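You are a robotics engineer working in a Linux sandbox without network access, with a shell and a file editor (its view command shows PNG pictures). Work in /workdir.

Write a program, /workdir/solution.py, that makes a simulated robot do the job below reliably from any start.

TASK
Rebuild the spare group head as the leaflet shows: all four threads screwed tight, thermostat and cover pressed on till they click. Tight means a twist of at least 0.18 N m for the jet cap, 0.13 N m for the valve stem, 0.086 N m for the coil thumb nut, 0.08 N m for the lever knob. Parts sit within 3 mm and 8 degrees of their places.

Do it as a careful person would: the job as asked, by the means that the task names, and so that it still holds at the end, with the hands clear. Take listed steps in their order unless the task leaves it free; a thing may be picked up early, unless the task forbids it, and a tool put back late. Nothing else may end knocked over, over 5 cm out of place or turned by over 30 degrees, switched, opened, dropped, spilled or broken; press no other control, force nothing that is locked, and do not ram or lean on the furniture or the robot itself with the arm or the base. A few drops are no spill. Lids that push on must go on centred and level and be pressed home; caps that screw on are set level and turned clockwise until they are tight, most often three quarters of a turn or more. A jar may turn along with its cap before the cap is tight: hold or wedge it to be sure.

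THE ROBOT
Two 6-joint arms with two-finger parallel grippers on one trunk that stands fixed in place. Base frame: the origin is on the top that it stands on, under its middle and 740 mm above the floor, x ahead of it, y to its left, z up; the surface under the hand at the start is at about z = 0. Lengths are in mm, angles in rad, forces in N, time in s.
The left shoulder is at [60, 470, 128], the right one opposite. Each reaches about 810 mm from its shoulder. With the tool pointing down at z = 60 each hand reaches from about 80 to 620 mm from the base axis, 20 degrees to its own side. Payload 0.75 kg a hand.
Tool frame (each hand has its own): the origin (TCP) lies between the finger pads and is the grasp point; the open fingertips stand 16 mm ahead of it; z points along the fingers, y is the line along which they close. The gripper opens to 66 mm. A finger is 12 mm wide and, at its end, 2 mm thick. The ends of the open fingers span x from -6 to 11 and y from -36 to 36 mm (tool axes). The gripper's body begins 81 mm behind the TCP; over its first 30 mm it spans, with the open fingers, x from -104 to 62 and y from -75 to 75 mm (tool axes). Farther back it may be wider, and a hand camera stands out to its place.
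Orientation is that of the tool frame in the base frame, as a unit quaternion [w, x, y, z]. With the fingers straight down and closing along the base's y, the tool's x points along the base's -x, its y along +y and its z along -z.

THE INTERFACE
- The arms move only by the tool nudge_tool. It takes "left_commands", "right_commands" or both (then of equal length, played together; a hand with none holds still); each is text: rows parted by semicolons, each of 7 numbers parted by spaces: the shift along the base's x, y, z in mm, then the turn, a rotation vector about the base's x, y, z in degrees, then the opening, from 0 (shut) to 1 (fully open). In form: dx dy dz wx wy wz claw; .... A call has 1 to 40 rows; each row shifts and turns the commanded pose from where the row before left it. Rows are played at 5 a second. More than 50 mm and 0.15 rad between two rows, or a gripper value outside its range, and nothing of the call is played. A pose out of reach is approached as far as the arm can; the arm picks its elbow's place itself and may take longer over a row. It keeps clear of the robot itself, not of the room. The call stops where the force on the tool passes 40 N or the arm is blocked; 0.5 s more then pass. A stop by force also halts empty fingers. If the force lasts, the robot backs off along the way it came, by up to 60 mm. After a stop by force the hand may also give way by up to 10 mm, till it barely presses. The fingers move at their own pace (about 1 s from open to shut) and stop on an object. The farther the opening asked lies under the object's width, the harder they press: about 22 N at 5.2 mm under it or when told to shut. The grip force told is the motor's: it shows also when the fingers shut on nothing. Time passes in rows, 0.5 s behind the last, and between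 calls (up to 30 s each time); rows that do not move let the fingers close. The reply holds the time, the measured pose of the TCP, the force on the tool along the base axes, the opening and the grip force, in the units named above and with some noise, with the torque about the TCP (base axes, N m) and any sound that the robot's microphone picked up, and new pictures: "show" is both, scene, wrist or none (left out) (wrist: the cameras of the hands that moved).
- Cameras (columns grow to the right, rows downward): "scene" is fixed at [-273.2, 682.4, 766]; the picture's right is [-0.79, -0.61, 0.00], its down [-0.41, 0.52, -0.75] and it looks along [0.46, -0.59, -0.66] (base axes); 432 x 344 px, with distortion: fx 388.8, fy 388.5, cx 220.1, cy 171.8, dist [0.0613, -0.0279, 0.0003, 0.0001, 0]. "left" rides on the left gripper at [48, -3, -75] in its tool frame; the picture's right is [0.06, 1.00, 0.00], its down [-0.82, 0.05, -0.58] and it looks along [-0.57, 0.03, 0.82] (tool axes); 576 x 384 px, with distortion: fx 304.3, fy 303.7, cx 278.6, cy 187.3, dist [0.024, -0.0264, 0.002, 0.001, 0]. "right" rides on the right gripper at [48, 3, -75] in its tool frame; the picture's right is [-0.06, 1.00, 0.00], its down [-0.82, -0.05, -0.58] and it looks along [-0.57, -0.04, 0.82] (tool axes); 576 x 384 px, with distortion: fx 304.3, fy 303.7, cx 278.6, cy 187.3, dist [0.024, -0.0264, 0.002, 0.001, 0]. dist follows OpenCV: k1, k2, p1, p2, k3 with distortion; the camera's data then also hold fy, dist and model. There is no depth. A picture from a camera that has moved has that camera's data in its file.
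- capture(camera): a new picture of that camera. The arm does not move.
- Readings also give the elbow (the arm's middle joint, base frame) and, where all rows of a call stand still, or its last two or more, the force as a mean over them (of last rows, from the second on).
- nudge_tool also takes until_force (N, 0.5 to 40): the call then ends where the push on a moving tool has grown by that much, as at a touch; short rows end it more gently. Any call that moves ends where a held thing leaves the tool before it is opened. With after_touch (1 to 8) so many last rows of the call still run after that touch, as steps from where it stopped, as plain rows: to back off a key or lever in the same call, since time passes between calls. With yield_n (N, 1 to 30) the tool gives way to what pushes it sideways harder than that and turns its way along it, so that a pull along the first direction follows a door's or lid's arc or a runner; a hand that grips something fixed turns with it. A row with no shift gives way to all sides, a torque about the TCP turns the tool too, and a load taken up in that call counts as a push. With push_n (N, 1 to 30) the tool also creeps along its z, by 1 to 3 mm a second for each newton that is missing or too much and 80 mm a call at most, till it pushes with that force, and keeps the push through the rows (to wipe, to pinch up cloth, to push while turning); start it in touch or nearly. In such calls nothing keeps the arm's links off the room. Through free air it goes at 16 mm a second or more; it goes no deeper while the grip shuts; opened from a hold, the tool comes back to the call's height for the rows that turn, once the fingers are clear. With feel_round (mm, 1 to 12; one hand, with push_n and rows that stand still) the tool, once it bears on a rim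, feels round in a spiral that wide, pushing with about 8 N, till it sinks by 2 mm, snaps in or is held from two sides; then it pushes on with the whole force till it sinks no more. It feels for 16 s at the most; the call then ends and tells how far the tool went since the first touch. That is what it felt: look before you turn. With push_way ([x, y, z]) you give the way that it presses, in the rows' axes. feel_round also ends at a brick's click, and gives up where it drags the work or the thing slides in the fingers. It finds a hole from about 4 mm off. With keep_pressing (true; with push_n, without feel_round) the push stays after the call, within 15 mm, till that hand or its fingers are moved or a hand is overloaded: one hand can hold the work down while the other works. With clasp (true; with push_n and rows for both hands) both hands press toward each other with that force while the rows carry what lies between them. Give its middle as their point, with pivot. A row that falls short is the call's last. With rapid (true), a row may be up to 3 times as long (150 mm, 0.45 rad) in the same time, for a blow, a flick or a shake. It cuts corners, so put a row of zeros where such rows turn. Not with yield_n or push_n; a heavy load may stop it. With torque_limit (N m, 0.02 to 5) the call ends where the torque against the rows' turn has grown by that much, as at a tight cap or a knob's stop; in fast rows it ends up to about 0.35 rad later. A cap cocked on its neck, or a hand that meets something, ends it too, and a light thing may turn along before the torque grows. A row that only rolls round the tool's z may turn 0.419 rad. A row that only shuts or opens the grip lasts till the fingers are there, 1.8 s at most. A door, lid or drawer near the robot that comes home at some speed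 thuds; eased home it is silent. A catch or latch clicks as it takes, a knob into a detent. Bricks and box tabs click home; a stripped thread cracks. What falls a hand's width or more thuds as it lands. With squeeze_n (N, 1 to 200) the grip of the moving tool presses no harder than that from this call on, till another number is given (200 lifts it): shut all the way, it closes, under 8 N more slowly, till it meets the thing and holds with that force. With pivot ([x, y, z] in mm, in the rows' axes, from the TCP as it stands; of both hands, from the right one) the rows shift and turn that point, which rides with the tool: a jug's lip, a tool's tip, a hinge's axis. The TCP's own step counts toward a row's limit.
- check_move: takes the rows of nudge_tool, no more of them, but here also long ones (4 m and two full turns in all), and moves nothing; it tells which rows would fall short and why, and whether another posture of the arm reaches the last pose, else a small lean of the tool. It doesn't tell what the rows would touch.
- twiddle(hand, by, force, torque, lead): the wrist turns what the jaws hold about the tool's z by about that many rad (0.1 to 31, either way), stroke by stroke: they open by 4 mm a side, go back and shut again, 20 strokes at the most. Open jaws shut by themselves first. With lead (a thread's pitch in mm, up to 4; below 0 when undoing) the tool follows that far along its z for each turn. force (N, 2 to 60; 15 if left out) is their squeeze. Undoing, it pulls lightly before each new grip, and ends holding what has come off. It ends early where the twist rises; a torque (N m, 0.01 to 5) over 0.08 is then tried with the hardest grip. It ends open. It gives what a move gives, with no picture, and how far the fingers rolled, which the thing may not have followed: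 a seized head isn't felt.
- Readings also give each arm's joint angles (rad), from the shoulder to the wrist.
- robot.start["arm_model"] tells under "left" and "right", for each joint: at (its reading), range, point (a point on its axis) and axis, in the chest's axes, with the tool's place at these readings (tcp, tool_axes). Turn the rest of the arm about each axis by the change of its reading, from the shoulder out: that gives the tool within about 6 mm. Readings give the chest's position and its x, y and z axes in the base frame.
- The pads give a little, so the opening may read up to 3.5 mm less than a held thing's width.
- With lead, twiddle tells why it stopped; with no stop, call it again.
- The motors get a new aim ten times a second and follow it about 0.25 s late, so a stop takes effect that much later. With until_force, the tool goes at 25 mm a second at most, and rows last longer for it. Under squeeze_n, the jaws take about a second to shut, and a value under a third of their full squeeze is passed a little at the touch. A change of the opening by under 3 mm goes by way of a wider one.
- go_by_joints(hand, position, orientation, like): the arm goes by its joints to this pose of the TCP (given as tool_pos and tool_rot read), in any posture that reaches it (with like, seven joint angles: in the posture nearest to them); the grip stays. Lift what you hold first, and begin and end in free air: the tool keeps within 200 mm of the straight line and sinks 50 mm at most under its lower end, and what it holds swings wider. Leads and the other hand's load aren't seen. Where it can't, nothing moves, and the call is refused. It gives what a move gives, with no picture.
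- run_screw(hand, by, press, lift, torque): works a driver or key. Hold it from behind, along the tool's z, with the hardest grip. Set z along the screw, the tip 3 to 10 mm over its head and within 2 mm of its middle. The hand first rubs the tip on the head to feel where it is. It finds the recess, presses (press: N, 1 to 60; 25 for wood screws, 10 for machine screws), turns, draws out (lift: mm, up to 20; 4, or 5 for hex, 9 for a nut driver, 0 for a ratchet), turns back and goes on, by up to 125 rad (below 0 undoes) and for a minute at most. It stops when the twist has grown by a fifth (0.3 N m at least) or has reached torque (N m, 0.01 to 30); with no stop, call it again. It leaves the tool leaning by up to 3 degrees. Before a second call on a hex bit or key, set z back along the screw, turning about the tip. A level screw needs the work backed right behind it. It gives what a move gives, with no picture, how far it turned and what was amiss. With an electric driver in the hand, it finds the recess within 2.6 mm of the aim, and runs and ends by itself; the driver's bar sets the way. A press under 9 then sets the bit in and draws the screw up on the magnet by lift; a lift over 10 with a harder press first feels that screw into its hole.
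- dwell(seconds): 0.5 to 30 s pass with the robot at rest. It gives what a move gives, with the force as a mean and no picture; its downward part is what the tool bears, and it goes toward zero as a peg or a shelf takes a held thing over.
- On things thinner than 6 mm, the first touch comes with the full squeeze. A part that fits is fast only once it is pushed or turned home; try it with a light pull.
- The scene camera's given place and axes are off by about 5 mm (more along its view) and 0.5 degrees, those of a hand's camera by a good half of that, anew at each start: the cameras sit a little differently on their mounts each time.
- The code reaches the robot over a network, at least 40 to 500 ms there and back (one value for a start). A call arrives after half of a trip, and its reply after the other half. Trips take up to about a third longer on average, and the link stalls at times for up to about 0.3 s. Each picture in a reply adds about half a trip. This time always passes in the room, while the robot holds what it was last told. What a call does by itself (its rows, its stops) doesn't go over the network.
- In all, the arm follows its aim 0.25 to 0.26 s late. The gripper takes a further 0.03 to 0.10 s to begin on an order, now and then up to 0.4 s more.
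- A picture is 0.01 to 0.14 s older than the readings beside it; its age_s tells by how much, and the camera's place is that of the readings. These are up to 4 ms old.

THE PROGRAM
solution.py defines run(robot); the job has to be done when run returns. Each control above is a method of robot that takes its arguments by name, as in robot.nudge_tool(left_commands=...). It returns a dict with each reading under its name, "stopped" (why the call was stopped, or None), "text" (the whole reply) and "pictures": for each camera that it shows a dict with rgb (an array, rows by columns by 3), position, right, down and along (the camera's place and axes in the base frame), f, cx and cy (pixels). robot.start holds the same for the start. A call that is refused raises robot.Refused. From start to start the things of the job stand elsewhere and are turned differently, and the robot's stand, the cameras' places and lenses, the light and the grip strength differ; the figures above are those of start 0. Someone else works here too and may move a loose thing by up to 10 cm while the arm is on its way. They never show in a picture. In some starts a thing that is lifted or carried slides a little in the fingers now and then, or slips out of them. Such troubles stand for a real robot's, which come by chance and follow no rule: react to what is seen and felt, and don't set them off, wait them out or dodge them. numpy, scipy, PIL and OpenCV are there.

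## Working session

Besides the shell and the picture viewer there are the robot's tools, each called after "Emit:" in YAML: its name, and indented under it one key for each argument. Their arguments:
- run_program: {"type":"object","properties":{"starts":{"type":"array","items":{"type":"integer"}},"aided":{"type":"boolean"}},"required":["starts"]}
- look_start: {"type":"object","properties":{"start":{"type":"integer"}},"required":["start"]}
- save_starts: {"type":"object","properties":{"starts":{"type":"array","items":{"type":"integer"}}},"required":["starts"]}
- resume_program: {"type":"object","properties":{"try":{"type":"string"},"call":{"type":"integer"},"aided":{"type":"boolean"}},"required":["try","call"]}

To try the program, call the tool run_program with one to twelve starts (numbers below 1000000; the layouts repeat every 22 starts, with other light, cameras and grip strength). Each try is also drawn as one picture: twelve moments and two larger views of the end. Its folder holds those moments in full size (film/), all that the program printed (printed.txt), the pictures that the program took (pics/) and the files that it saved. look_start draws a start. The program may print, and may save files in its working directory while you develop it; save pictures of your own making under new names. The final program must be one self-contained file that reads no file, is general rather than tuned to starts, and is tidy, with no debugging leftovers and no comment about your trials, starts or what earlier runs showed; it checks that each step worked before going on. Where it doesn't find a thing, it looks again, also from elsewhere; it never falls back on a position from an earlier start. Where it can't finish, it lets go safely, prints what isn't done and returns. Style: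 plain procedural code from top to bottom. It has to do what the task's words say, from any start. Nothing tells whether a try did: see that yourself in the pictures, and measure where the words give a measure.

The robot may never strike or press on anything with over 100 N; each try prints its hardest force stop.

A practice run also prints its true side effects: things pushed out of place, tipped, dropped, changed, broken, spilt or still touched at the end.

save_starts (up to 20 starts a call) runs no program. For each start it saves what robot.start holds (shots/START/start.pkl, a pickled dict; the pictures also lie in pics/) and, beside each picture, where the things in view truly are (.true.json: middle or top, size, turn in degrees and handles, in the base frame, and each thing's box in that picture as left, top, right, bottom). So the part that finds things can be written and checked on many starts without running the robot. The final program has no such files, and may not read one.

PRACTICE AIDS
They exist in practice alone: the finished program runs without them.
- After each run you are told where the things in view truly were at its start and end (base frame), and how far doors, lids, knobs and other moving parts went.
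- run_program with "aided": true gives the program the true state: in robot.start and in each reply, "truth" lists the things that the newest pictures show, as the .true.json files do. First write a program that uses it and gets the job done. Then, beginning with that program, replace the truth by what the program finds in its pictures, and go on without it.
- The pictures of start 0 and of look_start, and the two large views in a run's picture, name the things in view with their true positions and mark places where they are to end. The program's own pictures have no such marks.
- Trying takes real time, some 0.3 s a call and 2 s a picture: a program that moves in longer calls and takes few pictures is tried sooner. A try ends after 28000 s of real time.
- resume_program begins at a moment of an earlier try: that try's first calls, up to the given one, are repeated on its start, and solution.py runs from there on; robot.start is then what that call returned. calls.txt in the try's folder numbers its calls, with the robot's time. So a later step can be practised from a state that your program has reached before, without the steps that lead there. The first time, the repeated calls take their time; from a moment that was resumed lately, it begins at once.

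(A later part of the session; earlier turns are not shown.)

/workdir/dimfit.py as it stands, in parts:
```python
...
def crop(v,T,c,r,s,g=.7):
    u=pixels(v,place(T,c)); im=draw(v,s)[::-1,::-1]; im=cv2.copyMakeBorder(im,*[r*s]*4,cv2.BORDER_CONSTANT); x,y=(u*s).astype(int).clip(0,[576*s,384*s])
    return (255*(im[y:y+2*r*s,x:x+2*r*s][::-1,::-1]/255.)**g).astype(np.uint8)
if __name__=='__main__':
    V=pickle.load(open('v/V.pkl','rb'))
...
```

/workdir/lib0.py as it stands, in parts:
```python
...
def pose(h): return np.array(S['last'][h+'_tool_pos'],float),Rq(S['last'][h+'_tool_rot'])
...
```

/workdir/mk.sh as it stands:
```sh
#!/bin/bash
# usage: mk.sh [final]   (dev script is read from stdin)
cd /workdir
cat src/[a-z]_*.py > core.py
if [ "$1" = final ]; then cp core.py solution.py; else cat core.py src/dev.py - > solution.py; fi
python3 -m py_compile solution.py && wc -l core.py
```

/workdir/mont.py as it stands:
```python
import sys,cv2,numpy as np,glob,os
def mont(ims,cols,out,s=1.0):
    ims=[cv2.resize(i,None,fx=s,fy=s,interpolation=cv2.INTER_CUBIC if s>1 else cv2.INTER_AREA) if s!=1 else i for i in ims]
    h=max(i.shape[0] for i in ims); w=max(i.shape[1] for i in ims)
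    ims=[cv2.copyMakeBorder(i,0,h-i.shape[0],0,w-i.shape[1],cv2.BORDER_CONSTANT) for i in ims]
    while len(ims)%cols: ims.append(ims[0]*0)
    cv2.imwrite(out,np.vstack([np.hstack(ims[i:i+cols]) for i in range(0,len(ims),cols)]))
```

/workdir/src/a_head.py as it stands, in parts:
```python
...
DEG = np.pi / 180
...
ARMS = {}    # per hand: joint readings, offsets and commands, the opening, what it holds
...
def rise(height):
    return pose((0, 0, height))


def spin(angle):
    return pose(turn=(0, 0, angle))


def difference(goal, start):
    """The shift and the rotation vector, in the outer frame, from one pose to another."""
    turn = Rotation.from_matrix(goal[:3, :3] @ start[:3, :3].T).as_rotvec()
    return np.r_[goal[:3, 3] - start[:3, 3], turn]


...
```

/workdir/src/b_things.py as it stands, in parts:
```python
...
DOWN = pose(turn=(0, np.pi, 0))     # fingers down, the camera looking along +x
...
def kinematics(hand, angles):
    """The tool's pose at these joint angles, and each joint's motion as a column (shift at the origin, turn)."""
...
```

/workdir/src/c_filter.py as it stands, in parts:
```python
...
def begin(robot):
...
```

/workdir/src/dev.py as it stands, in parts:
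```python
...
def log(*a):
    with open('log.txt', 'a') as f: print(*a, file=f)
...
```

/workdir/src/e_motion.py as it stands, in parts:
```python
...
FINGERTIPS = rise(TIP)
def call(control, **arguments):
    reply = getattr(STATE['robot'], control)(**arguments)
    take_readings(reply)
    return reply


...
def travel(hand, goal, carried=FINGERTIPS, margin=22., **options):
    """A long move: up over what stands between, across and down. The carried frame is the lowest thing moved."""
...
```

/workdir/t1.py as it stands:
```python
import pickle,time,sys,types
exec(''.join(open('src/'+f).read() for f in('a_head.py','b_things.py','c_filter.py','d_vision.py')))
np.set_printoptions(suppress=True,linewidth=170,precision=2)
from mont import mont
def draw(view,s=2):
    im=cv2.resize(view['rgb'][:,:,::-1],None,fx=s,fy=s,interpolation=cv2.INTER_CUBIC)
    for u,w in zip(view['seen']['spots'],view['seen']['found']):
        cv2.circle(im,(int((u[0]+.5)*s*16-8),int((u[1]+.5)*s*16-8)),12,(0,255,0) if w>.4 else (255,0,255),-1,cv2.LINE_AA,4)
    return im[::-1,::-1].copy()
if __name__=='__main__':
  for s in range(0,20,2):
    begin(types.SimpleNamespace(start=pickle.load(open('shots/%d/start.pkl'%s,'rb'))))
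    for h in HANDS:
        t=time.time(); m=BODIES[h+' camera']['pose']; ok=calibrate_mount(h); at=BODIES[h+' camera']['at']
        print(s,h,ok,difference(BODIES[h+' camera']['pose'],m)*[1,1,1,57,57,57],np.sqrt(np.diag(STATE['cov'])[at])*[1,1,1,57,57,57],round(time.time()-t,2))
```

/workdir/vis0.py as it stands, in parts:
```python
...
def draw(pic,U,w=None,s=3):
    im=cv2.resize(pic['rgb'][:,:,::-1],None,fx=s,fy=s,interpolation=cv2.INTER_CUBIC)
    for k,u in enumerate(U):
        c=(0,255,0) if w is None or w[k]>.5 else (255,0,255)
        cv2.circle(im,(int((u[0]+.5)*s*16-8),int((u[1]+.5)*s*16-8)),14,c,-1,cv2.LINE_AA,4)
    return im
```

```bash
cd /workdir && cut -c1-190 runs/008_start0/log.txt | head -120
```

```text
 LOOK 1 call 0 
 LOOK 2 call 0 
  1 l TR t5 z182.2 err -0.94 -1.25  0.80 rot  0.3 -0.6 -0.0 lead -0++-- w66.1 F[-0.9, -0.3, 0.9]
 LOOK 3 call 1 mat 0.77/268
  2 l TR t11 z109.0 err -1.46  1.14 -0.54 rot  0.1  0.2  0.2 lead -++--- w66.1 F[0.8, 0.9, 1.3]
 LOOK 4 call 2 mat 0.74/288 spring 0.41/4
  3 l TR t15 z195.3 err  2.25 -1.33  0.57 rot -0.4  0.1  0.2 lead ++--+0 w66.1 F[-0.7, 3.9, -1.3]
 LOOK 5 call 3 head 0.74/768
  4 l TR t20 z131.3 err -1.25 -0.67 -0.88 rot  0.2 -0.7 -0.2 lead -+++-- w66.1 F[-0.5, -1.2, 1.3]
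 LOOK 6 call 4 head 0.71/740
== pick left jet seal  call 4  t 20
  5 l TR t25 z41.0 err -2.68  2.82 -0.94 rot -0.2  0.2 -0.1 lead -+000- w55.0 F[-0.5, 0.7, 2.6]
 LOOK 7 call 5 mat 0.75/161 jet_seal 0.65/91
  6 l st t27 z27.0 err -0.82  0.52 -0.39 rot  0.1 -0.3 -0.4 lead -++0-- w34.7 F[0.2, -0.7, 0.9]
  7 l st t28 z17.0 err -0.74  0.08  1.46 rot  0.9 -0.4 -0.5 lead -++--+ w34.7 F[0.3, 0.1, 2.0]
  8 l st t29 z14.5 err -0.33 -0.22  0.89 rot  1.1 -0.5 -0.1 lead -+0--+ w34.7 F[-0.6, -0.5, 2.2]
  9 l st t30 z14.0 err -0.15  0.10  0.74 rot  1.2 -0.5  0.1 lead 0+0-0+ w34.7 F[-0.9, -0.8, 1.2]
  10 fingers 0.0 -> 24.8 F22.2
  11 l st t32 z35.0 err  1.12  1.79 -2.17 rot -1.7  0.2  0.3 lead 0-00+0 w24.8 F[-1.1, -1.9, -1.5]
== insert left jet seal  call 11  t 32
  12 l TR t37 z93.3 err  2.81 -0.44 -2.26 rot -0.7  0.2  0.2 lead +++-0+ w24.8 F[0.5, -0.5, 0.6]
 LOOK 8 call 12 jet_seal 0.54/124 head 0.57/406 [ 2.74 -0.19 14.85] [5.99 1.05]
    truth red seal [30.  2. 95.] tilt 5 yaw -90.0 [91.0, 98.0] est [29.62  2.25 94.15] {}
  13 l st t38 z84.3 err  2.36 -0.00 -0.82 rot  0.0 -0.0  0.3 lead ++-0++ w24.8 F[-1.4, 4.4, -1.0]
  14 l st t39 z79.3 err -0.68 -0.62  0.24 rot  0.5  0.8  0.6 lead ++0+0+ w24.8 F[-0.8, 4.3, 0.3]
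 LOOK 9 call 14 jet_seal 0.58/123 head 0.59/439 [ 2.8  -0.24 14.65] [6.53 1.14]
    truth red seal [30. -1. 82.] tilt 8 yaw -90.0 [78.0, 87.0] est [29.59 -0.92 81.86] {}
  15 l st t40 z76.3 err -0.11 -1.72  3.09 rot -0.4  0.4  1.0 lead 0+0-++ w24.8 F[0.0, -0.9, 2.2]
  16 l st t41 z75.3 err  0.00  0.28 -2.97 rot  0.8  0.4  1.0 lead 0+0-+- w24.8 F[0.4, 1.4, -0.7]
  17 l st t42 z75.3 err -0.11  0.75 -3.16 rot  0.9  0.4  1.0 lead 0+0-0+ w24.8 F[0.1, 2.7, -1.1]
  18 l st t43 z75.3 err  0.67 -1.10 -3.69 rot  0.4  0.2  1.0 lead 0+00-- w24.8 F[0.3, 0.0, 3.2]
  19 l st t44 z75.3 err -0.49  0.53 -3.48 rot  0.9  0.6  0.5 lead 0+0++0 w24.8 F[-0.5, 0.1, 0.2]
  20 l st t45 z75.3 err -0.51  0.74 -3.42 rot  0.9  0.7 -0.4 lead 0-0+0- w24.8 F[1.0, -3.2, -4.3]
  21 l st t46 z68.3 err -0.51  0.81  3.90 rot  0.9  0.7 -0.6 lead 0-00-- w24.8 F[0.3, -0.3, -1.1]
  22 l st t47 z58.6 err -0.22  0.38  5.02 rot -0.1  0.5 -0.6 lead 00++-- w24.8 F[2.0, -2.6, 3.4]
 LOOK 10 call 22 jet_seal 0.58/90 head 0.53/452 [ 2.87 -0.23 14.57] [6.01 1.63]
    truth red seal [30.  0. 66.] tilt 8 yaw -91.0 [62.0, 70.0] est [29.   -0.43 65.96] {}
== release left jet seal  call 22  t 47
  23 fingers 31.0 -> 30.5 F0.0
  24 l st t50 z95.2 err -0.74  1.17 -1.47 rot -1.0 -0.1  0.0 lead 0-+0+- w30.6 F[0.1, -1.6, -1.3]
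  25 fingers 60.0 -> 59.7 F0.1
 LOOK 11 call 25 jet_seal 0.72/88 head 0.61/494
    truth red seal [29.  0. 64.] tilt 0 yaw -91.0 [62.0, 66.0] est [28.37 -0.37 65.95] {}
== pick left valve seal  call 25  t 51
  26 l TR t57 z41.0 err  0.25 -0.58  4.50 rot  0.1  0.4  0.1 lead +++--+ w54.6 F[1.5, -0.9, 1.8]
 LOOK 12 call 26 mat 0.60/144 valve_seal 0.67/93
  27 l st t59 z27.0 err  1.19 -1.31  0.92 rot -0.2  0.3  0.0 lead +++--+ w34.5 F[0.1, -0.2, 1.3]
  28 l st t60 z17.0 err  0.29 -0.24 -0.03 rot  1.1  0.0  0.0 lead ++0--+ w34.5 F[0.0, 0.2, 0.7]
  29 l st t60 z14.5 err -0.31  0.48  0.27 rot  1.4 -0.1  0.0 lead +++0-+ w34.5 F[-0.8, 0.6, 1.8]
  30 fingers 0.0 -> 24.4 F22.2
  31 l st t63 z35.0 err  0.21  1.12 -2.20 rot -1.5  0.1 -0.5 lead 0-00+- w24.4 F[-1.1, -1.6, -1.2]
== insert left valve seal  call 31  t 63
  32 l TR t67 z93.3 err -0.11 -1.50 -1.20 rot -0.3 -0.4  0.5 lead -++0-- w24.4 F[-1.0, 1.7, 0.2]
 LOOK 13 call 32 valve_seal 0.55/125 head 0.66/481 [ 4.37  0.01 14.43] [ 5.69 -1.11]
    truth red seal [-24.   1.  95.] tilt 1 yaw -90.0 [92.0, 97.0] est [-24.5    1.1   94.22] {}
  33 l st t68 z84.3 err -1.73  2.71 -0.49 rot  0.2  0.4 -0.4 lead +++-++ w24.4 F[0.6, 2.4, -0.3]
  34 l st t69 z79.3 err -0.36  1.53 -1.93 rot  0.6 -0.1 -0.4 lead 0++--+ w24.4 F[-0.7, 3.6, 0.6]
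 LOOK 14 call 34 valve_seal 0.67/125 head 0.63/477 [ 4.41 -0.05 14.23] [ 6.17 -1.23]
    truth red seal [-27.   0.  80.] tilt 6 yaw -90.0 [76.0, 83.0] est [-27.25  -0.55  79.54] {}
  35 l st t70 z76.3 err  0.13 -1.41  1.19 rot -0.5 -0.0 -0.2 lead 0++--+ w24.4 F[-0.8, 0.5, 0.8]
  36 l st t71 z75.3 err  0.21 -1.46  0.88 rot -0.5 -0.0  0.0 lead 0+00++ w24.4 F[0.3, 0.6, 1.4]
  37 l st t72 z75.3 err  0.02  1.13 -1.61 rot  0.6  0.0 -0.0 lead 0++0++ w24.4 F[0.2, 0.4, 0.6]
  38 l st t73 z75.3 err -0.08  0.98 -1.61 rot  0.5 -0.0  0.5 lead 0++0-+ w24.4 F[0.5, 2.1, 0.1]
  39 l st t74 z75.3 err  0.17 -2.02 -1.67 rot -0.3 -0.1  0.5 lead 0++00- w24.4 F[0.3, 1.0, 3.1]
  40 l st t75 z75.3 err  0.03 -0.32 -1.91 rot  0.2 -0.1  0.5 lead 0++0+- w24.4 F[-0.1, -0.1, 0.1]
  41 l st t76 z68.3 err -0.08  0.82  2.62 rot  0.8  0.1 -0.1 lead 0++00- w24.4 F[-1.0, -0.5, 1.5]
  42 l st t77 z58.6 err  0.02 -0.04  5.78 rot  1.0 -0.1  1.6 lead 0++0-+ w24.4 F[-0.3, 4.1, 9.1]
 LOOK 15 call 42 valve_seal 0.71/87 head 0.58/498 [ 4.46 -0.03 14.13] [ 6.3  -0.95]
    truth red seal [-25.   0.  66.] tilt 7 yaw -88.0 [62.0, 70.0] est [-25.62   0.08  66.35] {}
== release left valve seal  call 42  t 77
  43 fingers 31.0 -> 31.5 F0.1
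  44 l st t81 z95.1 err -0.21  2.15 -3.96 rot -0.4  0.1 -2.0 lead 0-+00- w31.5 F[0.1, -0.7, -1.9]
  45 fingers 60.0 -> 60.4 F0.1
 LOOK 16 call 45 valve_seal 0.78/91 head 0.66/586
    truth red seal [-25.   0.  64.] tilt 0 yaw -89.0 [62.0, 66.0] est [-25.77   0.65  65.43] {}
== pick left jet  call 45  t 82
  46 l TR t87 z50.4 err  0.03 -3.75  2.87 rot -1.0  0.1 -0.5 lead ++++-+ w40.4 F[0.2, 0.6, 1.4]
 LOOK 17 call 46 mat 0.65/245 jet 0.76/50
  47 l st t88 z36.3 err  0.98 -0.32  0.86 rot -0.6 -0.2 -0.3 lead +++0-+ w20.3 F[0.8, -0.3, 1.5]
  48 l st t90 z23.9 err -0.04  0.74  0.65 rot  1.5 -0.8 -0.2 lead ++00-+ w20.3 F[0.1, 0.0, 1.0]
  49 l st t90 z21.4 err -0.34  0.43  0.82 rot  1.6 -0.8 -0.0 lead 0+00-+ w20.3 F[0.9, 0.9, 1.2]
  50 l st t91 z20.9 err -0.44 -0.93  1.08 rot  1.3 -0.7  0.3 lead +00--+ w20.3 F[-0.4, 0.1, 1.3]
  51 l st t92 z20.9 err  0.29 -0.44 -0.06 rot  1.6 -1.0  0.2 lead ++00-+ w20.3 F[-0.3, 0.6, 1.5]
  52 fingers 0.0 -> 11.0 F22.4
  53 l st t94 z27.9 err  0.82  1.86 -1.63 rot -2.3  0.6 -0.1 lead 0-0+0- w11.0 F[-0.4, -1.1, -2.0]
== insert left jet  call 53  t 94
  54 l TR t100 z93.3 err  0.52 -1.74 -4.41 rot -0.3 -0.2  0.5 lead -++-0- w11.0 F[-0.7, -0.7, 1.7]
 LOOK 18 call 54 jet 0.41/68 head 0.70/325 [ 2.8   0.01 28.86] [ 2.53 -0.06]
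    truth brass jet [ 31.   1. 100.] tilt 0 yaw -90.0 [90.0, 111.0] est [30.69  0.61 98.87] {}
  55 l st t101 z84.3 err  0.49  0.61 -1.43 rot  0.2 -0.0  0.4 lead -++0+- w11.0 F[-0.6, 0.9, 0.7]
  56 l st t102 z79.3 err  0.05  0.85 -2.76 rot  0.8  0.2  0.5 lead 0+++-- w11.0 F[0.5, 1.0, 0.2]
 LOOK 19 call 56 jet 0.47/69 head 0.68/322 [ 2.84 -0.03 28.82] [2.5  0.11]
    truth brass jet [29.  0. 88.] tilt 2 yaw -90.0 [78.0, 99.0] est [27.96  0.19 86.99] {}
  57 l st t103 z76.3 err -0.71  0.83  0.56 rot  0.8  0.6  0.5 lead 0+++-+ w11.0 F[0.2, 1.8, -0.2]
  58 l st t104 z75.3 err  0.67 -0.31  1.48 rot  0.5  0.3  0.5 lead 0++--+ w11.0 F[-0.1, 0.8, 0.3]
  59 l st t105 z75.3 err  0.51 -0.97  1.36 rot  0.3  0.3  1.2 lead 0+++0+ w11.0 F[-0.9, 1.4, -1.0]
  60 l st t106 z75.3 err -0.61 -0.05  1.14 rot  0.6  0.6  1.0 lead 0++++- w11.0 F[-0.2, 1.4, 0.2]
  61 l st t106 z75.3 err  0.38  0.55  1.23 rot  0.8  0.4  0.5 lead 0++-0- w11.0 F[1.2, 0.4, 0.5]
  62 l st t107 z75.3 err  0.71  0.40  1.12 rot  0.7  0.2  1.8 lead 0++0-+ w11.0 F[-0.1, 3.3, -1.3]
  63 l st t108 z68.3 err  0.19 -0.23  3.37 rot  1.1  0.4  1.5 lead 0+++-- w11.0 F[-1.4, 6.1, 5.3]
  64 l st t110 z59.3 err -0.11 -0.12  2.86 rot  0.6  0.4  1.4 lead 0++0-- w11.0 F[0.6, 2.9, 12.8]
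 LOOK 20 call 64 jet 0.49/56 head 0.63/305 [ 2.85 -0.02 28.81] [2.56 0.06]
    truth brass jet [30.  0. 74.] tilt 1 yaw -89.0 [63.0, 84.0] est [29.84 -0.13 72.33] {}
== release left jet  call 64  t 110
  65 fingers 16.4 -> 16.6 F1.2
  66 l st t113 z108.6 err -0.91  1.75 -5.96 rot -0.8  0.1 -0.5 lead --+0+- w16.0 F[-0.8, -0.4, -2.4]
  67 fingers 60.0 -> 59.9 F0.0
 LOOK 21 call 67 jet 0.40/53 head 0.66/471
    truth brass jet [30.  0. 74.] tilt 0 yaw -89.0 [63.0, 84.0] est [29.48  0.07 72.81] {}
== pick left strainer  call 67  t 114
  68 l TR t120 z45.9 err -0.44 -3.31  3.07 rot -0.9  0.3 -0.5 lead ++++-+ w46.0 F[-0.1, 0.0, 1.8]
 LOOK 22 call 68 mat 0.66/324 strainer 0.69/77
  69 l st t122 z31.8 err  0.64 -0.33  1.64 rot -0.3 -0.3 -0.1 lead +++0-0 w25.8 F[0.1, 0.2, 1.2]
  70 l st t123 z28.8 err  0.59  0.00  1.47 rot  0.3 -0.5 -0.2 lead ++00-+ w25.8 F[-0.6, -0.4, 1.5]
  71 l st t124 z15.8 err  0.25 -0.17 11.88 rot  0.2 -0.4 -0.2 lead +++0-+ w25.8 F[0.6, -0.9, 2.4]
  72 l st t124 z13.3 err  0.34  0.02 14.05 rot  0.2 -0.4 -0.2 lead +++0-+ w25.8 F[0.0, 0.6, 2.1]
  73 l st t125 z12.8 err  0.29  0.35 14.37 rot  0.3 -0.5 -0.2 lead +++0-+ w25.8 F[0.2, -0.7, 1.4]
  74 l st t126 z12.8 err  0.44  0.55 14.18 rot  0.3 -0.5 -0.2 lead +++0-+ w25.8 F[-0.1, -0.5, 0.9]
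  75 l st t127 z12.8 err  0.48  0.74 13.99 rot  0.3 -0.5 -0.2 lead 0++0-+ w25.8 F[0.5, 1.2, 1.4]
  76 l st t128 z12.8 err  0.56  0.95 13.87 rot  0.4 -0.5 -0.3 lead 0++0-+ w25.8 F[1.5, 0.1, 1.4]
```

```bash
cd /workdir && cut -c1-170 runs/008_start0/log.txt | tail -n +121 | awk 'NR<8 || /==|LOOK|fingers|truth|!|END/' ; cat > show.py <<'E'
import sys,pickle
from dimfit import *
def load(run,n):
    d=pickle.load(open('runs/%s/look%03d.pkl'%(run,n),'rb')); d['view']['seen']=d['seen']; return d
if __name__=='__main__':
    run=sys.argv[1]; r,s,cols=map(int,sys.argv[2].split(',')); ims=[]
    for a in sys.argv[3:]:
        n,*nm=a.split(':'); d=load(run,int(n)); P=d['poses']; nm=nm[0].replace('_',' ') if nm else d['part']; v=d['view']
        if r==0: ims.append(draw(v,s)); continue
        T=inv(P[v['hand']+' camera'])@P[nm]; ims.append(crop(v,T,[0,0,50 if nm=='head' else 8],r,s))
        cv2.putText(ims[-1],a,(5,20),0,.6,(0,255,255),2)
    mont(ims,cols,'v/a.png')
E
OPENBLAS_NUM_THREADS=1 python3 show.py 008_start0 80,3,3 7 9 10 19 20 21; OPENBLAS_NUM_THREADS=1 python3 -c "
import pickle
f=open('/workdir/runs/008_start0/calls.pkl','rb')
try:
  while 1:
    c=pickle.load(f)
    if c[0] in (71,75): print(c[3]['text'])
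except EOFError: pass
"
```

```text
  77 l st t129 z12.8 err  0.63  1.04 13.80 rot  0.4 -0.5 -0.3 lead 0++0-+ w25.8 F[0.3, 1.3, 1.7]
  78 fingers 0.0 -> 0.0 F17.1
  79 l st t131 z27.8 err  1.41  2.30  0.33 rot -1.3  0.4 -0.6 lead +-+0-0 w0.0 F[0.0, -0.3, -2.6]
== insert left strainer  call 79  t 131
  80 l TR t137 z103.0 err -16.36 -21.34 -30.55 rot  0.1  2.1  0.7 lead --+-+- w0.0 F[0.2, -1.3, 1.4]
 LOOK 23 call 80 strainer 0.02/52 head 0.61/250 [ 1.92 -0.05 34.95] [1.75 0.45]
    truth brass jet [30.  0. 74.] tilt 0 yaw -89.0 [63.0, 84.0] est [ 50.02 -15.49  80.5 ] {}
 LOOK 24 call 82 strainer 0.03/24 head 0.59/242 [ 1.91 -0.05 34.93] [1.48 0.56]
    truth brass jet [30.  0. 74.] tilt 0 yaw -89.0 [63.0, 84.0] est [39.37 -7.42 69.86] {}
 LOOK 25 call 90 strainer 0.36/29 head 0.63/277 [ 1.97 -0.11 34.89] [1.14 0.57]
    truth brass jet [29.  0. 74.] tilt 0 yaw -105.0 [63.0, 84.0] est [29.86 -0.02 79.69] {}
== release left strainer  call 90  t 151
  91 fingers 22.0 -> 21.9 F0.0
  93 fingers 60.0 -> 60.2 F0.0
 LOOK 26 call 93 strainer 0.26/77 head 0.70/438
    truth brass jet [29.  0. 74.] tilt 0 yaw -105.0 [63.0, 84.0] est [29.    0.03 82.37] {}
== pick left jet cap  call 93  t 155
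 LOOK 27 call 94 mat 0.60/404 jet_cap 0.65/106
  108 fingers 0.0 -> 0.2 F16.9
== insert left jet cap  call 109  t 197
 LOOK 28 call 110 jet_cap 0.04/18 [-130.06   -0.96  112.79] [18.93  3.84]
    truth jet cap [-321.  -74.   23.] tilt 0 yaw -90.0 [8.0, 38.0] est [-371.85  -81.74   81.46] {}
 LOOK 29 call 113 jet_cap 0.03/18 [-130.     -0.97  112.88] [18.97  3.84]
    truth jet cap [-321.  -74.   23.] tilt 0 yaw -90.0 [8.0, 38.0] est [-396.65  -85.67   66.67] {}
 LOOK 30 call 126 jet_cap 0.01/18 head 0.64/35 [-130.05   -0.96  112.81] [18.9   3.83]
    truth safety thermostat [-165.  -19.   18.] tilt 0 yaw -90.0 [8.0, 28.0] est [-89.52  33.   -30.1 ] {}
== end  call 126  t 252
END calls 126 clock 251.7 cpu 19.991500557
clock: 123.5
left_tool_pos: [14.6, 339.1, 42.9]
left_tool_rot: [0.013, 0.806, 0.591, 0.012]
left_ft_force: [0.6, -0.9, 2.4]
left_torque: [0.06, -0.04, -0.01]
left_grip_width: 25.8
left_gripper_force: 0.0
left_joint angles: [1.953, -0.546, 0.0, 2.731, -0.042, 0.967, 0.099]
left_elbow: [100.5, 567.7, 416.6]
left hand out of reach, approached as far as the arm can: row 1 (row 1: the arm would meet the robot's body; short by 5.0 mm and 0.0 rad)
right_tool_pos: [395.8, -470.6, 204.9]
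right_tool_rot: [-0.004, -0.001, 1.0, 0.001]
right_ft_force: [0.3, 0.0, 0.0]
right_torque: [0.02, 0.04, 0.0]
right_grip_width: 65.9
right_gripper_force: 0.1
right_joint angles: [-0.002, -0.07, 0.0, 1.73, 0.002, 1.491, -0.005]
right_elbow: [99.8, -469.0, 430.0]
left joints allow a turn about the tool's z of: [0.0, 0.0]
chest position: [0.1, -0.1, 127.9]
chest axes: [[1.0, 0.0, 0.0], [0.0, 1.0, 0.0], [0.0, 0.0, 1.0]]
clock: 127.1
left_tool_pos: [14.9, 339.8, 42.0]
left_tool_rot: [0.012, 0.807, 0.591, 0.013]
left_ft_force: [0.5, 1.2, 1.4]
left_torque: [0.07, -0.03, -0.01]
left_grip_width: 25.8
left_gripper_force: 0.1
left_joint angles: [1.955, -0.546, 0.0, 2.735, -0.042, 0.965, 0.099]
left_elbow: [99.5, 565.9, 414.2]
left hand out of reach, approached as far as the arm can: row 1 (row 1: the arm would meet the robot's body; short by 5.0 mm and 0.017 rad)
right_tool_pos: [395.8, -470.6, 204.9]
right_tool_rot: [-0.004, -0.001, 1.0, 0.001]
right_ft_force: [-0.6, 0.6, -0.8]
right_torque: [-0.03, 0.02, -0.02]
right_grip_width: 65.9
right_gripper_force: 0.0
right_joint angles: [-0.002, -0.07, 0.0, 1.73, 0.002, 1.491, -0.005]
right_elbow: [99.8, -469.0, 430.0]
left joints allow a turn about the tool's z of: [0.0, 0.0]
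chest position: [0.1, -0.1, 127.9]
chest axes: [[1.0, 0.0, 0.0], [0.0, 1.0, 0.0], [0.0, 0.0, 1.0]]
```

View /workdir/v/a.png

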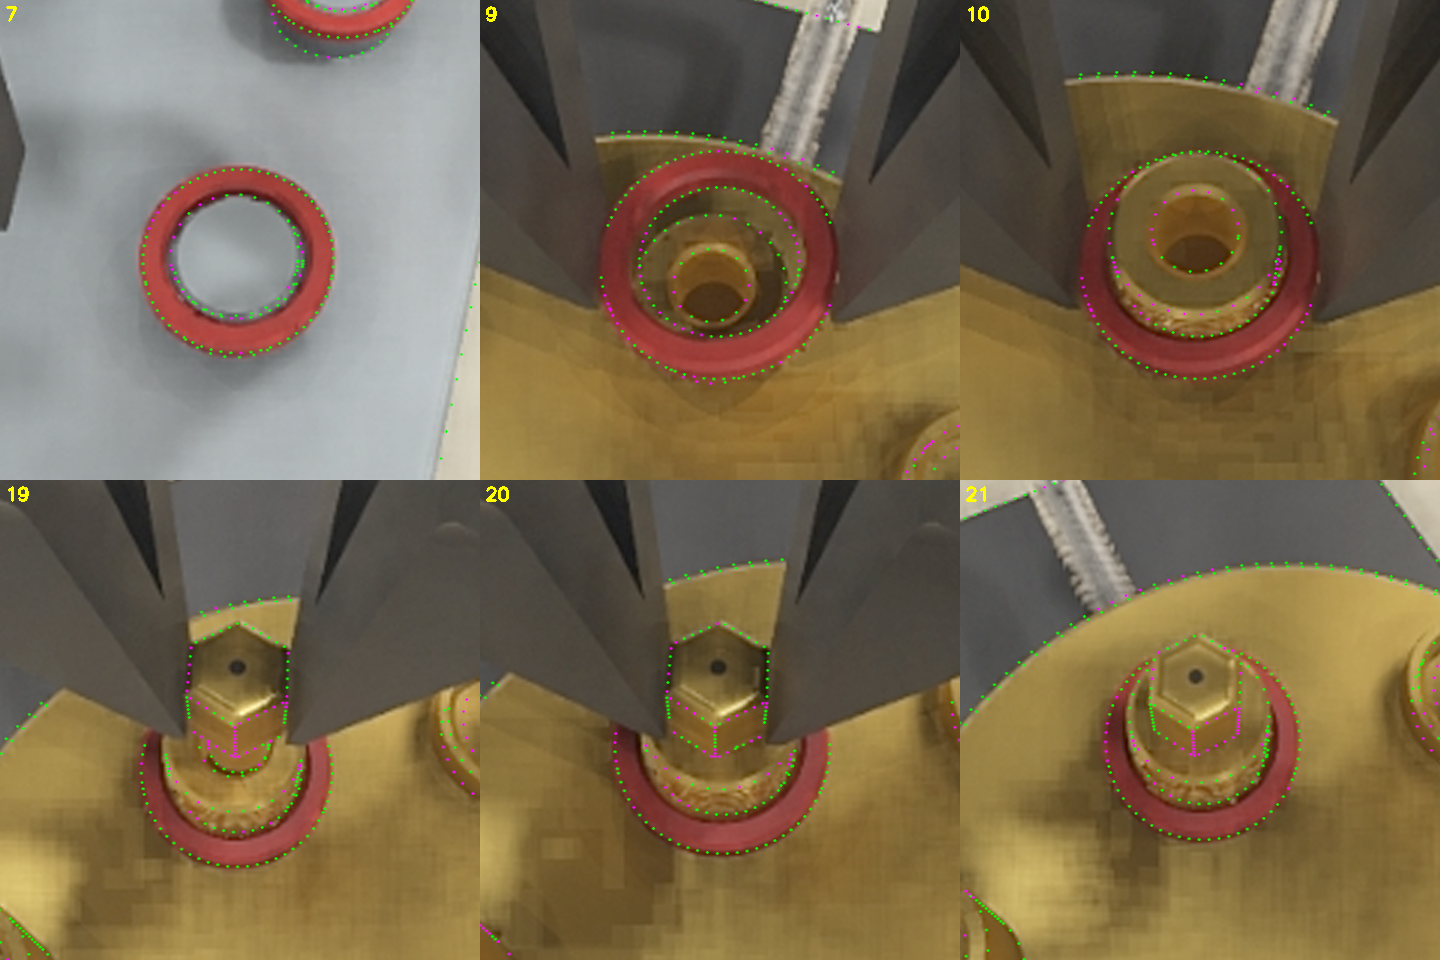

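```bash
cd /workdir && cat > calls.py <<'E'
import pickle
def calls(run):
    f=open('/workdir/runs/%s/calls.pkl'%run,'rb'); L=[]
    try:
        while 1: L.append(pickle.load(f))
    except EOFError: return L
E
OPENBLAS_NUM_THREADS=1 python3 -c "
from t1 import *
from calls import calls
L=calls('008_start0'); np.set_printoptions(precision=1,formatter={'float':lambda x:'%6.1f'%x})
for i in list(range(12,22))+list(range(32,42))+list(range(55,64)):
    a0=L[i-1][4]['left']; a1=L[i][4]['left']; c1=L[i+1][4]['left']['command']
    print(L[i][0],'dc',(c1-a1['command'])[:5]*1e3,'dm',(a1['angles']-a0['angles'])[:5]*1e3,'lag',(a1['angles']-c1)[:5]*1e3)
s=pickle.load(open('shots/0/start.pkl','rb'))['arm_model']['left']; print([j['range'] for j in s['joints']] if 'joints' in s else s)
"
```

```text
13 dc [   2.7   81.8 -122.2    2.8  127.0] dm [   0.0   84.7 -109.6   -0.5  123.2] lag [  -4.4   -5.5   21.6    1.6  -13.4]
14 dc [  -1.5    9.0    2.3   15.2   -1.9] dm [   0.3   11.6   -5.8   13.7    4.3] lag [  -2.5   -2.9   13.5    0.0   -7.2]
15 dc [   0.0    7.6    0.0  -10.0    0.0] dm [   0.7    0.5    0.0   -4.5   -6.9] lag [  -1.8  -10.0   13.5    5.5  -14.1]
16 dc [   0.0   11.0    0.0   -1.8    4.6] dm [   0.5   14.8    0.1   -3.1    5.4] lag [  -1.3   -6.2   13.6    4.1  -13.3]
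17 dc [   0.0   -3.3    0.0    0.5   -1.6] dm [   0.1    0.8   -0.4   -0.0    2.6] lag [  -1.3   -2.1   13.2    3.6   -9.0]
18 dc [   0.0   -0.0    0.0    0.0   -9.5] dm [   0.0    0.5   -0.1   -2.2   -9.2] lag [  -1.2   -1.5   13.1    1.4   -8.8]
19 dc [   0.0    0.1    0.0    5.1   13.9] dm [   0.2   -0.3    0.6    3.7    7.8] lag [  -1.0   -1.9   13.7    0.0  -14.9]
20 dc [   0.0  -36.4    0.0   -0.4   -0.8] dm [   0.2    0.1   -0.2   -0.3    1.2] lag [  -0.8   34.6   13.5    0.1  -12.9]
21 dc [   0.0    3.3    0.0   -0.3  -11.5] dm [  -0.2   -0.5   -0.3    0.5    0.7] lag [  -1.0   30.8   13.2    1.0   -0.6]
22 dc [   0.0   -0.1   53.0    0.0  -56.8] dm [  -0.3   -6.9   39.4   -0.3  -50.7] lag [  -1.3   23.9   -0.3    0.7    5.5]
33 dc [  47.2   23.6   -3.0  -77.5   21.8] dm [  38.2   22.5   -0.1  -69.9   19.5] lag [ -10.3    0.3   -1.1   20.4    3.9]
34 dc [  -1.0   10.3   -0.1   -4.9  -24.1] dm [   1.5   15.6   -0.6   -9.0   -8.6] lag [  -7.8    5.6   -1.6   16.3   19.4]
35 dc [   0.0    4.3   -0.6   -2.6   -5.7] dm [   1.0    0.7   -1.2   -3.7  -12.1] lag [  -6.8    1.9   -2.2   15.2   13.0]
36 dc [   0.0    8.5   -1.2    0.4   14.0] dm [   0.2    2.3    1.2   -0.8   -2.6] lag [  -6.6   -4.3    0.2   14.1   -3.6]
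37 dc [   0.0    1.4    0.0    0.0    5.2] dm [   0.4    7.0   -1.0   -1.4   11.9] lag [  -6.2    1.2   -0.8   12.7    3.1]
38 dc [   0.0   -3.3    0.0    0.0  -13.8] dm [   0.1    0.4   -0.6    0.4   -0.1] lag [  -6.2    4.9   -1.4   13.1   16.8]
39 dc [   0.0   -0.0   -0.4    0.0   -4.2] dm [   0.5   -0.3   -0.1   -0.5  -13.9] lag [  -5.7    4.7   -1.0   12.6    7.1]
40 dc [   0.0    0.1   -0.1    0.0   16.8] dm [   0.0    0.5    0.5   -0.3    7.1] lag [  -5.7    5.1   -0.5   12.3   -2.6]
41 dc [   0.0   15.5    0.0    0.0   -2.2] dm [  -0.3    6.2   -0.5    0.6    4.6] lag [  -6.0   -4.1   -1.0   12.9    4.3]
42 dc [   0.0   23.4   -0.0    0.0  -16.8] dm [   0.2   14.6    0.6   -0.9   -9.6] lag [  -5.8  -12.9   -0.4   12.0   11.4]
56 dc [   0.2    7.9    0.0    6.2  -13.6] dm [  -0.4   12.8    0.4    2.5   -1.8] lag [  -4.2    6.4    1.4    7.7    4.8]
57 dc [   0.0   -3.5    0.0    1.4   -5.5] dm [  -0.1   -0.2   -0.1    4.3   -1.7] lag [  -4.3    9.7    1.3   10.6    8.6]
58 dc [   0.0   -0.2    0.0   -7.7   -4.1] dm [  -0.2    0.2   -0.1   -4.9   -5.7] lag [  -4.5   10.1    1.2   13.5    7.0]
59 dc [   0.0    8.6    0.0    7.8    1.0] dm [   0.3    0.1    0.0    0.4   -2.8] lag [  -4.2    1.5    1.2    6.0    3.1]
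60 dc [   0.0   -1.8    0.0    1.7   10.1] dm [  -0.2    0.7   -0.3    4.7    5.0] lag [  -4.4    4.0    0.9    9.0   -1.9]
61 dc [   0.0   -0.0   -0.1   -7.7   -1.3] dm [  -0.2    0.3   -0.6   -4.2    2.7] lag [  -4.6    4.4    0.4   12.5    2.1]
62 dc [   0.0   -0.0   -0.6    0.4   -8.3] dm [   0.1    0.2   -0.0   -1.8   -1.0] lag [  -4.5    4.6    0.9   10.3    9.4]
63 dc [   0.0   22.3   -0.0    6.8   -4.8] dm [  -0.0   10.2   -1.0    2.8   -3.5] lag [  -4.6   -7.5   -0.0    6.3   10.7]
64 dc [   0.0  -10.8   43.5   -1.5  -50.3] dm [   0.0   -1.2   33.9    1.0  -41.6] lag [  -4.6    2.1   -9.6    8.9   19.4]
{'at': [0.29356, -0.33493, 0.0, 1.78826, -0.00035, 1.69768, 0.29199], 'range': [[-3.05433, 3.05433], [-1.81514, 1.22173], [0.0, 0.0], [0.03491, 3.10669], [-3.05433, 3.05433], [-1.8326, 2.19911], [-3.05433, 3.05433]], 'point': [[60.0, 470.0, -48.0], [60.0, 470.0, 0.0], [60.0, 470.0, 0.0], [19.4, 482.3, 302.9], [209.6, 424.8, 326.4], [304.6, 396.1, 338.1], [303.7, 396.4, 233.4]], 'axis': [[0.0, 0.0, -1.0], [0.2893, 0.9572, 0.0], [0.0, 0.0, 0.0], [0.2893, 0.9572, 0.0], [-0.9506, 0.2873, -0.1172], [0.2893, 0.9573, 0.0003], [0.0089, -0.003, 1.0]], 'slides': [False, False, False, False, False, False, False], 'tcp': [302.9, 396.7, 138.4], 'tool_axes': [[-1.0, 0.0006, 0.0081], [0.0006, 1.0, 0.003], [-0.0081, 0.003, -1.0]]}
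```

```bash
cd /workdir && ./mk.sh <<'E'
def script(robot):
    begin(robot); h='left'; arm=ARMS[h]; out=[]
    for nm,xy,z in (('strainer',(12,343),13),('cap',(68,343),24),('heater',(124,343),32)):
        for lean in (0,8,16):
            res=[]
            for az in (-180,-150,-120,-90,-60,-30,0):
                rad=np.array([xy[0]-60,xy[1]-470,0.]); rad/=norm(rad)
                T=pose((*xy,z),np.cross([0,0,1],rad)*lean*DEG)@spin(az*DEG)@DOWN@inv(FINGERTIPS)
                d=difference(rise(100)@T,kinematics(h,arm['command'])[0])
                r=robot.check_move(left_commands='%f %f %f %f %f %f .5;0 0 -70 0 0 0 .5;0 0 -30 0 0 0 .5'%(*d[:3],*d[3:]/DEG))
                res.append(r['text'][:330] if isinstance(r,dict) else str(r)); log(nm,lean,az,res[-1].replace('\n',' / '))
    travel(h,pose((150,20,130))@spin(-np.pi/2)@DOWN)
    def step(j,d,rows=1):
        aim=arm['command'].copy(); aim[j]+=d/1000
        s=difference(kinematics(h,aim)[0],kinematics(h,arm['command'])[0])/rows
        call('nudge_tool',left_commands=';'.join([' '.join('%.4f'%v for v in (*s[:3],*s[3:]/DEG,1))]*rows)); arm['command']=aim; a=arm['angles']
        call('dwell',seconds=.7); out.append((j,d,aim,a,arm['angles']))
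    for j,seq in ((4,[0,5,5,5,5,2,2,2,2,2,0,0,-3,-3,-3,-3,-3,-3,-3,-3,15,-15,15,-15,0,0]),(3,[5,5,2,2,2,-2,-2,-2,-2,-2,-2,-2,10,-10]),(2,[10,10,2,2,2,2,2,2,-5,-5,-5,-5,-5,-2,-2,-2,-2,0,0]),(0,[5,5,1,1,1,1,-2,-2,-2,-2,-2,-2,-2,-2]),(1,[20,10,2,2,2,2,2,2,2,-10,-10,-10,-5,-5,-5,-5,-2,-2,-2])):
        for d in seq: step(j,d)
    pickle.dump(out,open('steps.pkl','wb'))
E
```

```text
884 core.py
```

Emit:
run_program:
  starts: [0]

```text
start 0: the program ran to its end; ended at 210 s after 248 calls; force stops 0; side effects: none; picture: runs/009_start0/film.png
truly, at the start (base frame, mm): spare group head middle [143.0, 5.0, 50.0], turned -90.0 degrees; red seal middle [12.0, 239.0, 17.0], turned -90.0 degrees; red seal middle [12.0, 187.0, 17.0], turned -90.0 degrees; brass jet middle [12.0, 291.0, 19.0], turned -90.0 degrees; mesh strainer middle [12.0, 343.0, 16.0], turned -90.0 degrees; valve plunger middle [68.0, 291.0, 25.0], turned -90.0 degrees; valve spring middle [68.0, 239.0, 15.0], turned -90.0 degrees; heater cartridge middle [124.0, 343.0, 27.0], turned -90.0 degrees; heater cartridge middle [124.0, 291.0, 27.0], turned -90.0 degrees; temperature probe middle [124.0, 239.0, 28.0], turned -90.0 degrees; chrome jacket middle [220.0, -245.0, 48.0], turned -90.0 degrees; jet cap middle [68.0, 343.0, 23.0], turned -90.0 degrees; valve stem middle [68.0, 187.0, 38.0], turned -90.0 degrees; safety thermostat middle [124.0, 187.0, 18.0], turned -90.0 degrees; coil thumb nut middle [190.0, 210.0, 14.0], turned -90.0 degrees; group cover middle [62.0, -231.0, 25.0], turned -90.0 degrees
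truly, at the end (base frame, mm): spare group head middle [143.0, 5.0, 50.0], turned -90.0 degrees; red seal middle [12.0, 239.0, 17.0], turned -90.0 degrees; red seal middle [12.0, 187.0, 17.0], turned -90.0 degrees; brass jet middle [12.0, 291.0, 19.0], turned -90.0 degrees; mesh strainer middle [12.0, 343.0, 16.0], turned -90.0 degrees; valve plunger middle [68.0, 291.0, 25.0], turned -90.0 degrees; valve spring middle [68.0, 239.0, 15.0], turned -90.0 degrees; heater cartridge middle [124.0, 343.0, 27.0], turned -90.0 degrees; heater cartridge middle [124.0, 291.0, 27.0], turned -90.0 degrees; temperature probe middle [124.0, 239.0, 28.0], turned -90.0 degrees; thick washer middle [190.0, 270.0, 17.0], turned -90.0 degrees; chrome jacket middle [220.0, -245.0, 48.0], turned -90.0 degrees; jet cap middle [68.0, 343.0, 23.0], turned -90.0 degrees; valve stem middle [68.0, 187.0, 38.0], turned -90.0 degrees; safety thermostat middle [124.0, 187.0, 18.0], turned -90.0 degrees; coil thumb nut middle [190.0, 210.0, 14.0], turned -90.0 degrees
```

```bash
cd /workdir && head -1 runs/009_start0/log.txt; sed -n 3p runs/009_start0/log.txt; head -63 runs/009_start0/log.txt | python3 -c "
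import sys,re
L=sys.stdin.read().split('\n')[:63]
for i in range(0,63,7): print(L[i].split()[:2],[ (re.findall(r'short by ([\d.]+) mm',l) or ['ok'])[-1] for l in L[i:i+7]])
"; OPENBLAS_NUM_THREADS=1 python3 -c "
import pickle,numpy as np
o=pickle.load(open('runs/009_start0/steps.pkl','rb'))
for J in (4,3,2,0,1):
    print('joint',J); s=''
    for k,(j,d,aim,a,b) in enumerate(o):
        if j==J: s+='%+d:%.1f,%.1f(%.0f) '%(d,(a-o[k-1][4])[j]*1e3 if k else 0,(b-a)[j]*1e3,(b-aim)[j]*1e3)
    print(s)
print('idle pitch',np.array([(b-aim)[4]*1e3 for j,d,aim,a,b in o if j!=4]).round().astype(int))
print('idle roll',np.array([(b-aim)[3]*1e3 for j,d,aim,a,b in o if j!=3]).round().astype(int))
print('idle elbow',np.array([(b-aim)[2]*1e3 for j,d,aim,a,b in o if j!=2]).round().astype(int))
"
```

```text
strainer 0 -180 left hand would fall short: row 2, 3 (row 2: the arm would meet the robot's body; short by 44.0 mm and 0.0 rad; no clear posture reaches the last pose from here)
strainer 0 -120 left hand would fall short: row 3 (row 3: the arm would meet the robot's body; short by 14.0 mm and 0.0 rad; no clear posture reaches the last pose from here; it does with the tool turned by [0.244, 0.07, 0.0] rad about the base axes)
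['strainer', '0'] ['44.0', '44.0', '14.0', '31.0', '45.0', '45.0', '45.0']
['strainer', '8'] ['39.0', '39.0', 'ok', '9.0', '42.0', '41.0', '42.0']
['strainer', '16'] ['36.0', '37.0', 'ok', 'ok', '38.0', '37.0', '38.0']
['cap', '0'] ['33.0', '34.0', '32.0', '18.0', '16.0', '35.0', '35.0']
['cap', '8'] ['29.0', '30.0', '28.0', 'ok', '4.0', '30.0', '30.0']
['cap', '16'] ['25.0', '25.0', '27.0', 'ok', 'ok', '26.0', '26.0']
['heater', '0'] ['20.0', '21.0', '6.0', 'ok', 'ok', '6.0', '22.0']
['heater', '8'] ['15.0', '15.0', '25.0', 'ok', 'ok', '25.0', '16.0']
['heater', '16'] ['10.0', '10.0', 'ok', 'ok', 'ok', 'ok', '12.0']
joint 4
+0:0.0,-0.5(-4) +5:-0.3,0.3(-9) +5:7.4,-0.1(-6) +5:0.7,-0.5(-11) +5:9.9,0.5(-6) +2:0.0,-0.1(-8) +2:-0.1,1.4(-9) +2:-0.5,1.0(-10) +2:-0.2,0.4(-12) +2:-0.1,0.1(-14) +0:0.4,0.3(-13) +0:-0.6,0.2(-14) -3:-0.5,-0.0(-11) -3:0.5,0.5(-7) -3:-0.1,-0.6(-5) -3:-0.1,1.1(-1) -3:-5.6,-0.8(-4) -3:0.3,-0.2(-1) -3:0.0,-0.1(2) -3:-8.1,-2.1(-5) +15:14.2,2.4(-4) -15:-8.2,-0.8(2) +15:1.2,0.3(-11) -15:-7.8,-1.7(-6) +0:0.0,-0.1(-6) +0:-0.1,-0.1(-6) 
joint 3
+5:0.0,0.0(-0) +5:8.9,0.0(4) +2:1.0,-0.0(3) +2:1.0,-0.6(1) +2:3.6,1.4(4) -2:-0.2,-0.1(6) -2:1.0,0.0(9) -2:0.0,-0.0(11) -2:0.2,-0.1(13) -2:0.0,0.1(15) -2:-11.6,-0.0(6) -2:-0.0,0.4(8) +10:5.2,0.0(3) -10:0.1,-0.2(13) 
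joint 2
+10:9.5,1.3(12) +10:6.0,0.6(8) +2:0.7,0.7(8) +2:0.2,1.4(7) +2:1.0,0.3(6) +2:0.9,0.5(6) +2:0.9,1.5(6) +2:1.3,1.8(7) -5:0.1,-0.3(12) -5:-0.4,-1.4(15) -5:-1.7,-4.2(14) -5:-6.4,-0.5(12) -5:-1.4,-0.3(16) -2:-3.1,-0.6(14) -2:-1.4,-1.6(13) -2:-0.4,-0.6(14) -2:-0.2,-0.5(15) +0:-0.2,-0.8(14) +0:-0.6,-0.2(13) 
joint 0
+5:0.6,0.6(-6) +5:5.8,0.2(-5) +1:0.3,0.2(-5) +1:0.8,0.1(-6) +1:1.2,0.3(-5) +1:0.6,0.2(-5) -2:0.3,-0.4(-3) -2:0.1,0.0(-1) -2:-0.0,-0.2(1) -2:-1.9,-0.2(1) -2:-1.0,-0.6(1) -2:-1.1,-0.1(2) -2:-2.2,-0.1(1) -2:-1.6,-0.2(2) 
joint 1
+20:4.8,0.3(-8) +10:10.9,0.8(-7) +2:-0.8,1.0(-8) +2:1.6,4.8(-4) +2:1.9,0.3(-4) +2:0.6,0.0(-5) +2:0.0,0.4(-7) +2:-0.1,1.0(-8) +2:2.0,3.6(-4) -10:-0.2,-0.1(6) -10:0.2,-1.1(15) -10:-0.1,-0.7(24) -5:-0.2,-1.1(28) -5:-0.1,-1.4(31) -5:-5.6,-0.9(29) -5:-2.6,-0.6(31) -2:-0.8,0.0(33) -2:-1.0,-1.0(33) -2:-1.2,0.1(33) 
idle pitch [ -6  -4  -4  -3  -6  -6  -5  -6  -6  -6  -7  -7  -8  -8 -10 -11 -11 -11
  -9  -8  -9  -9  -9  -7  -4  -3  -3  -3  -2  -3  -3  -4  -4  -4  -9  -9
 -10 -10 -10 -10  -7  -6  -5  -5  -3  -2  -2  -6  -7  -9  -7  -8  -8  -7
 -13  -8  -9  -9  -9  -9  -4  -6  -5  -4  -4  -3]
idle roll [6 7 7 7 5 5 4 4 5 5 6 7 7 7 7 7 3 3 3 3 4 5 5 6 6 5 7 7 7 8 7 8 8 8 8 6 6
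 6 6 7 5 5 5 6 6 7 6 6 6 6 6 7 7 7 7 7 6 6 7 4 5 5 5 4 4 4 3 4 6 6 5 4 5 4
 5 5 5 6]
idle elbow [ 5  6  6  7  6  6  6  7  8 10 12 13 12 11 11 11 10  9  9  9  9  8  8  8
  7  7  7  6  6  6  7  7  8  9  9  9  9  9 11 11 14 14 14 14 14 14 14 14
 12 12 11 10  9  9 10 10 12 12 11 11 12 15 16 16 17 17 17 15 14 14 11 11
 10]
```

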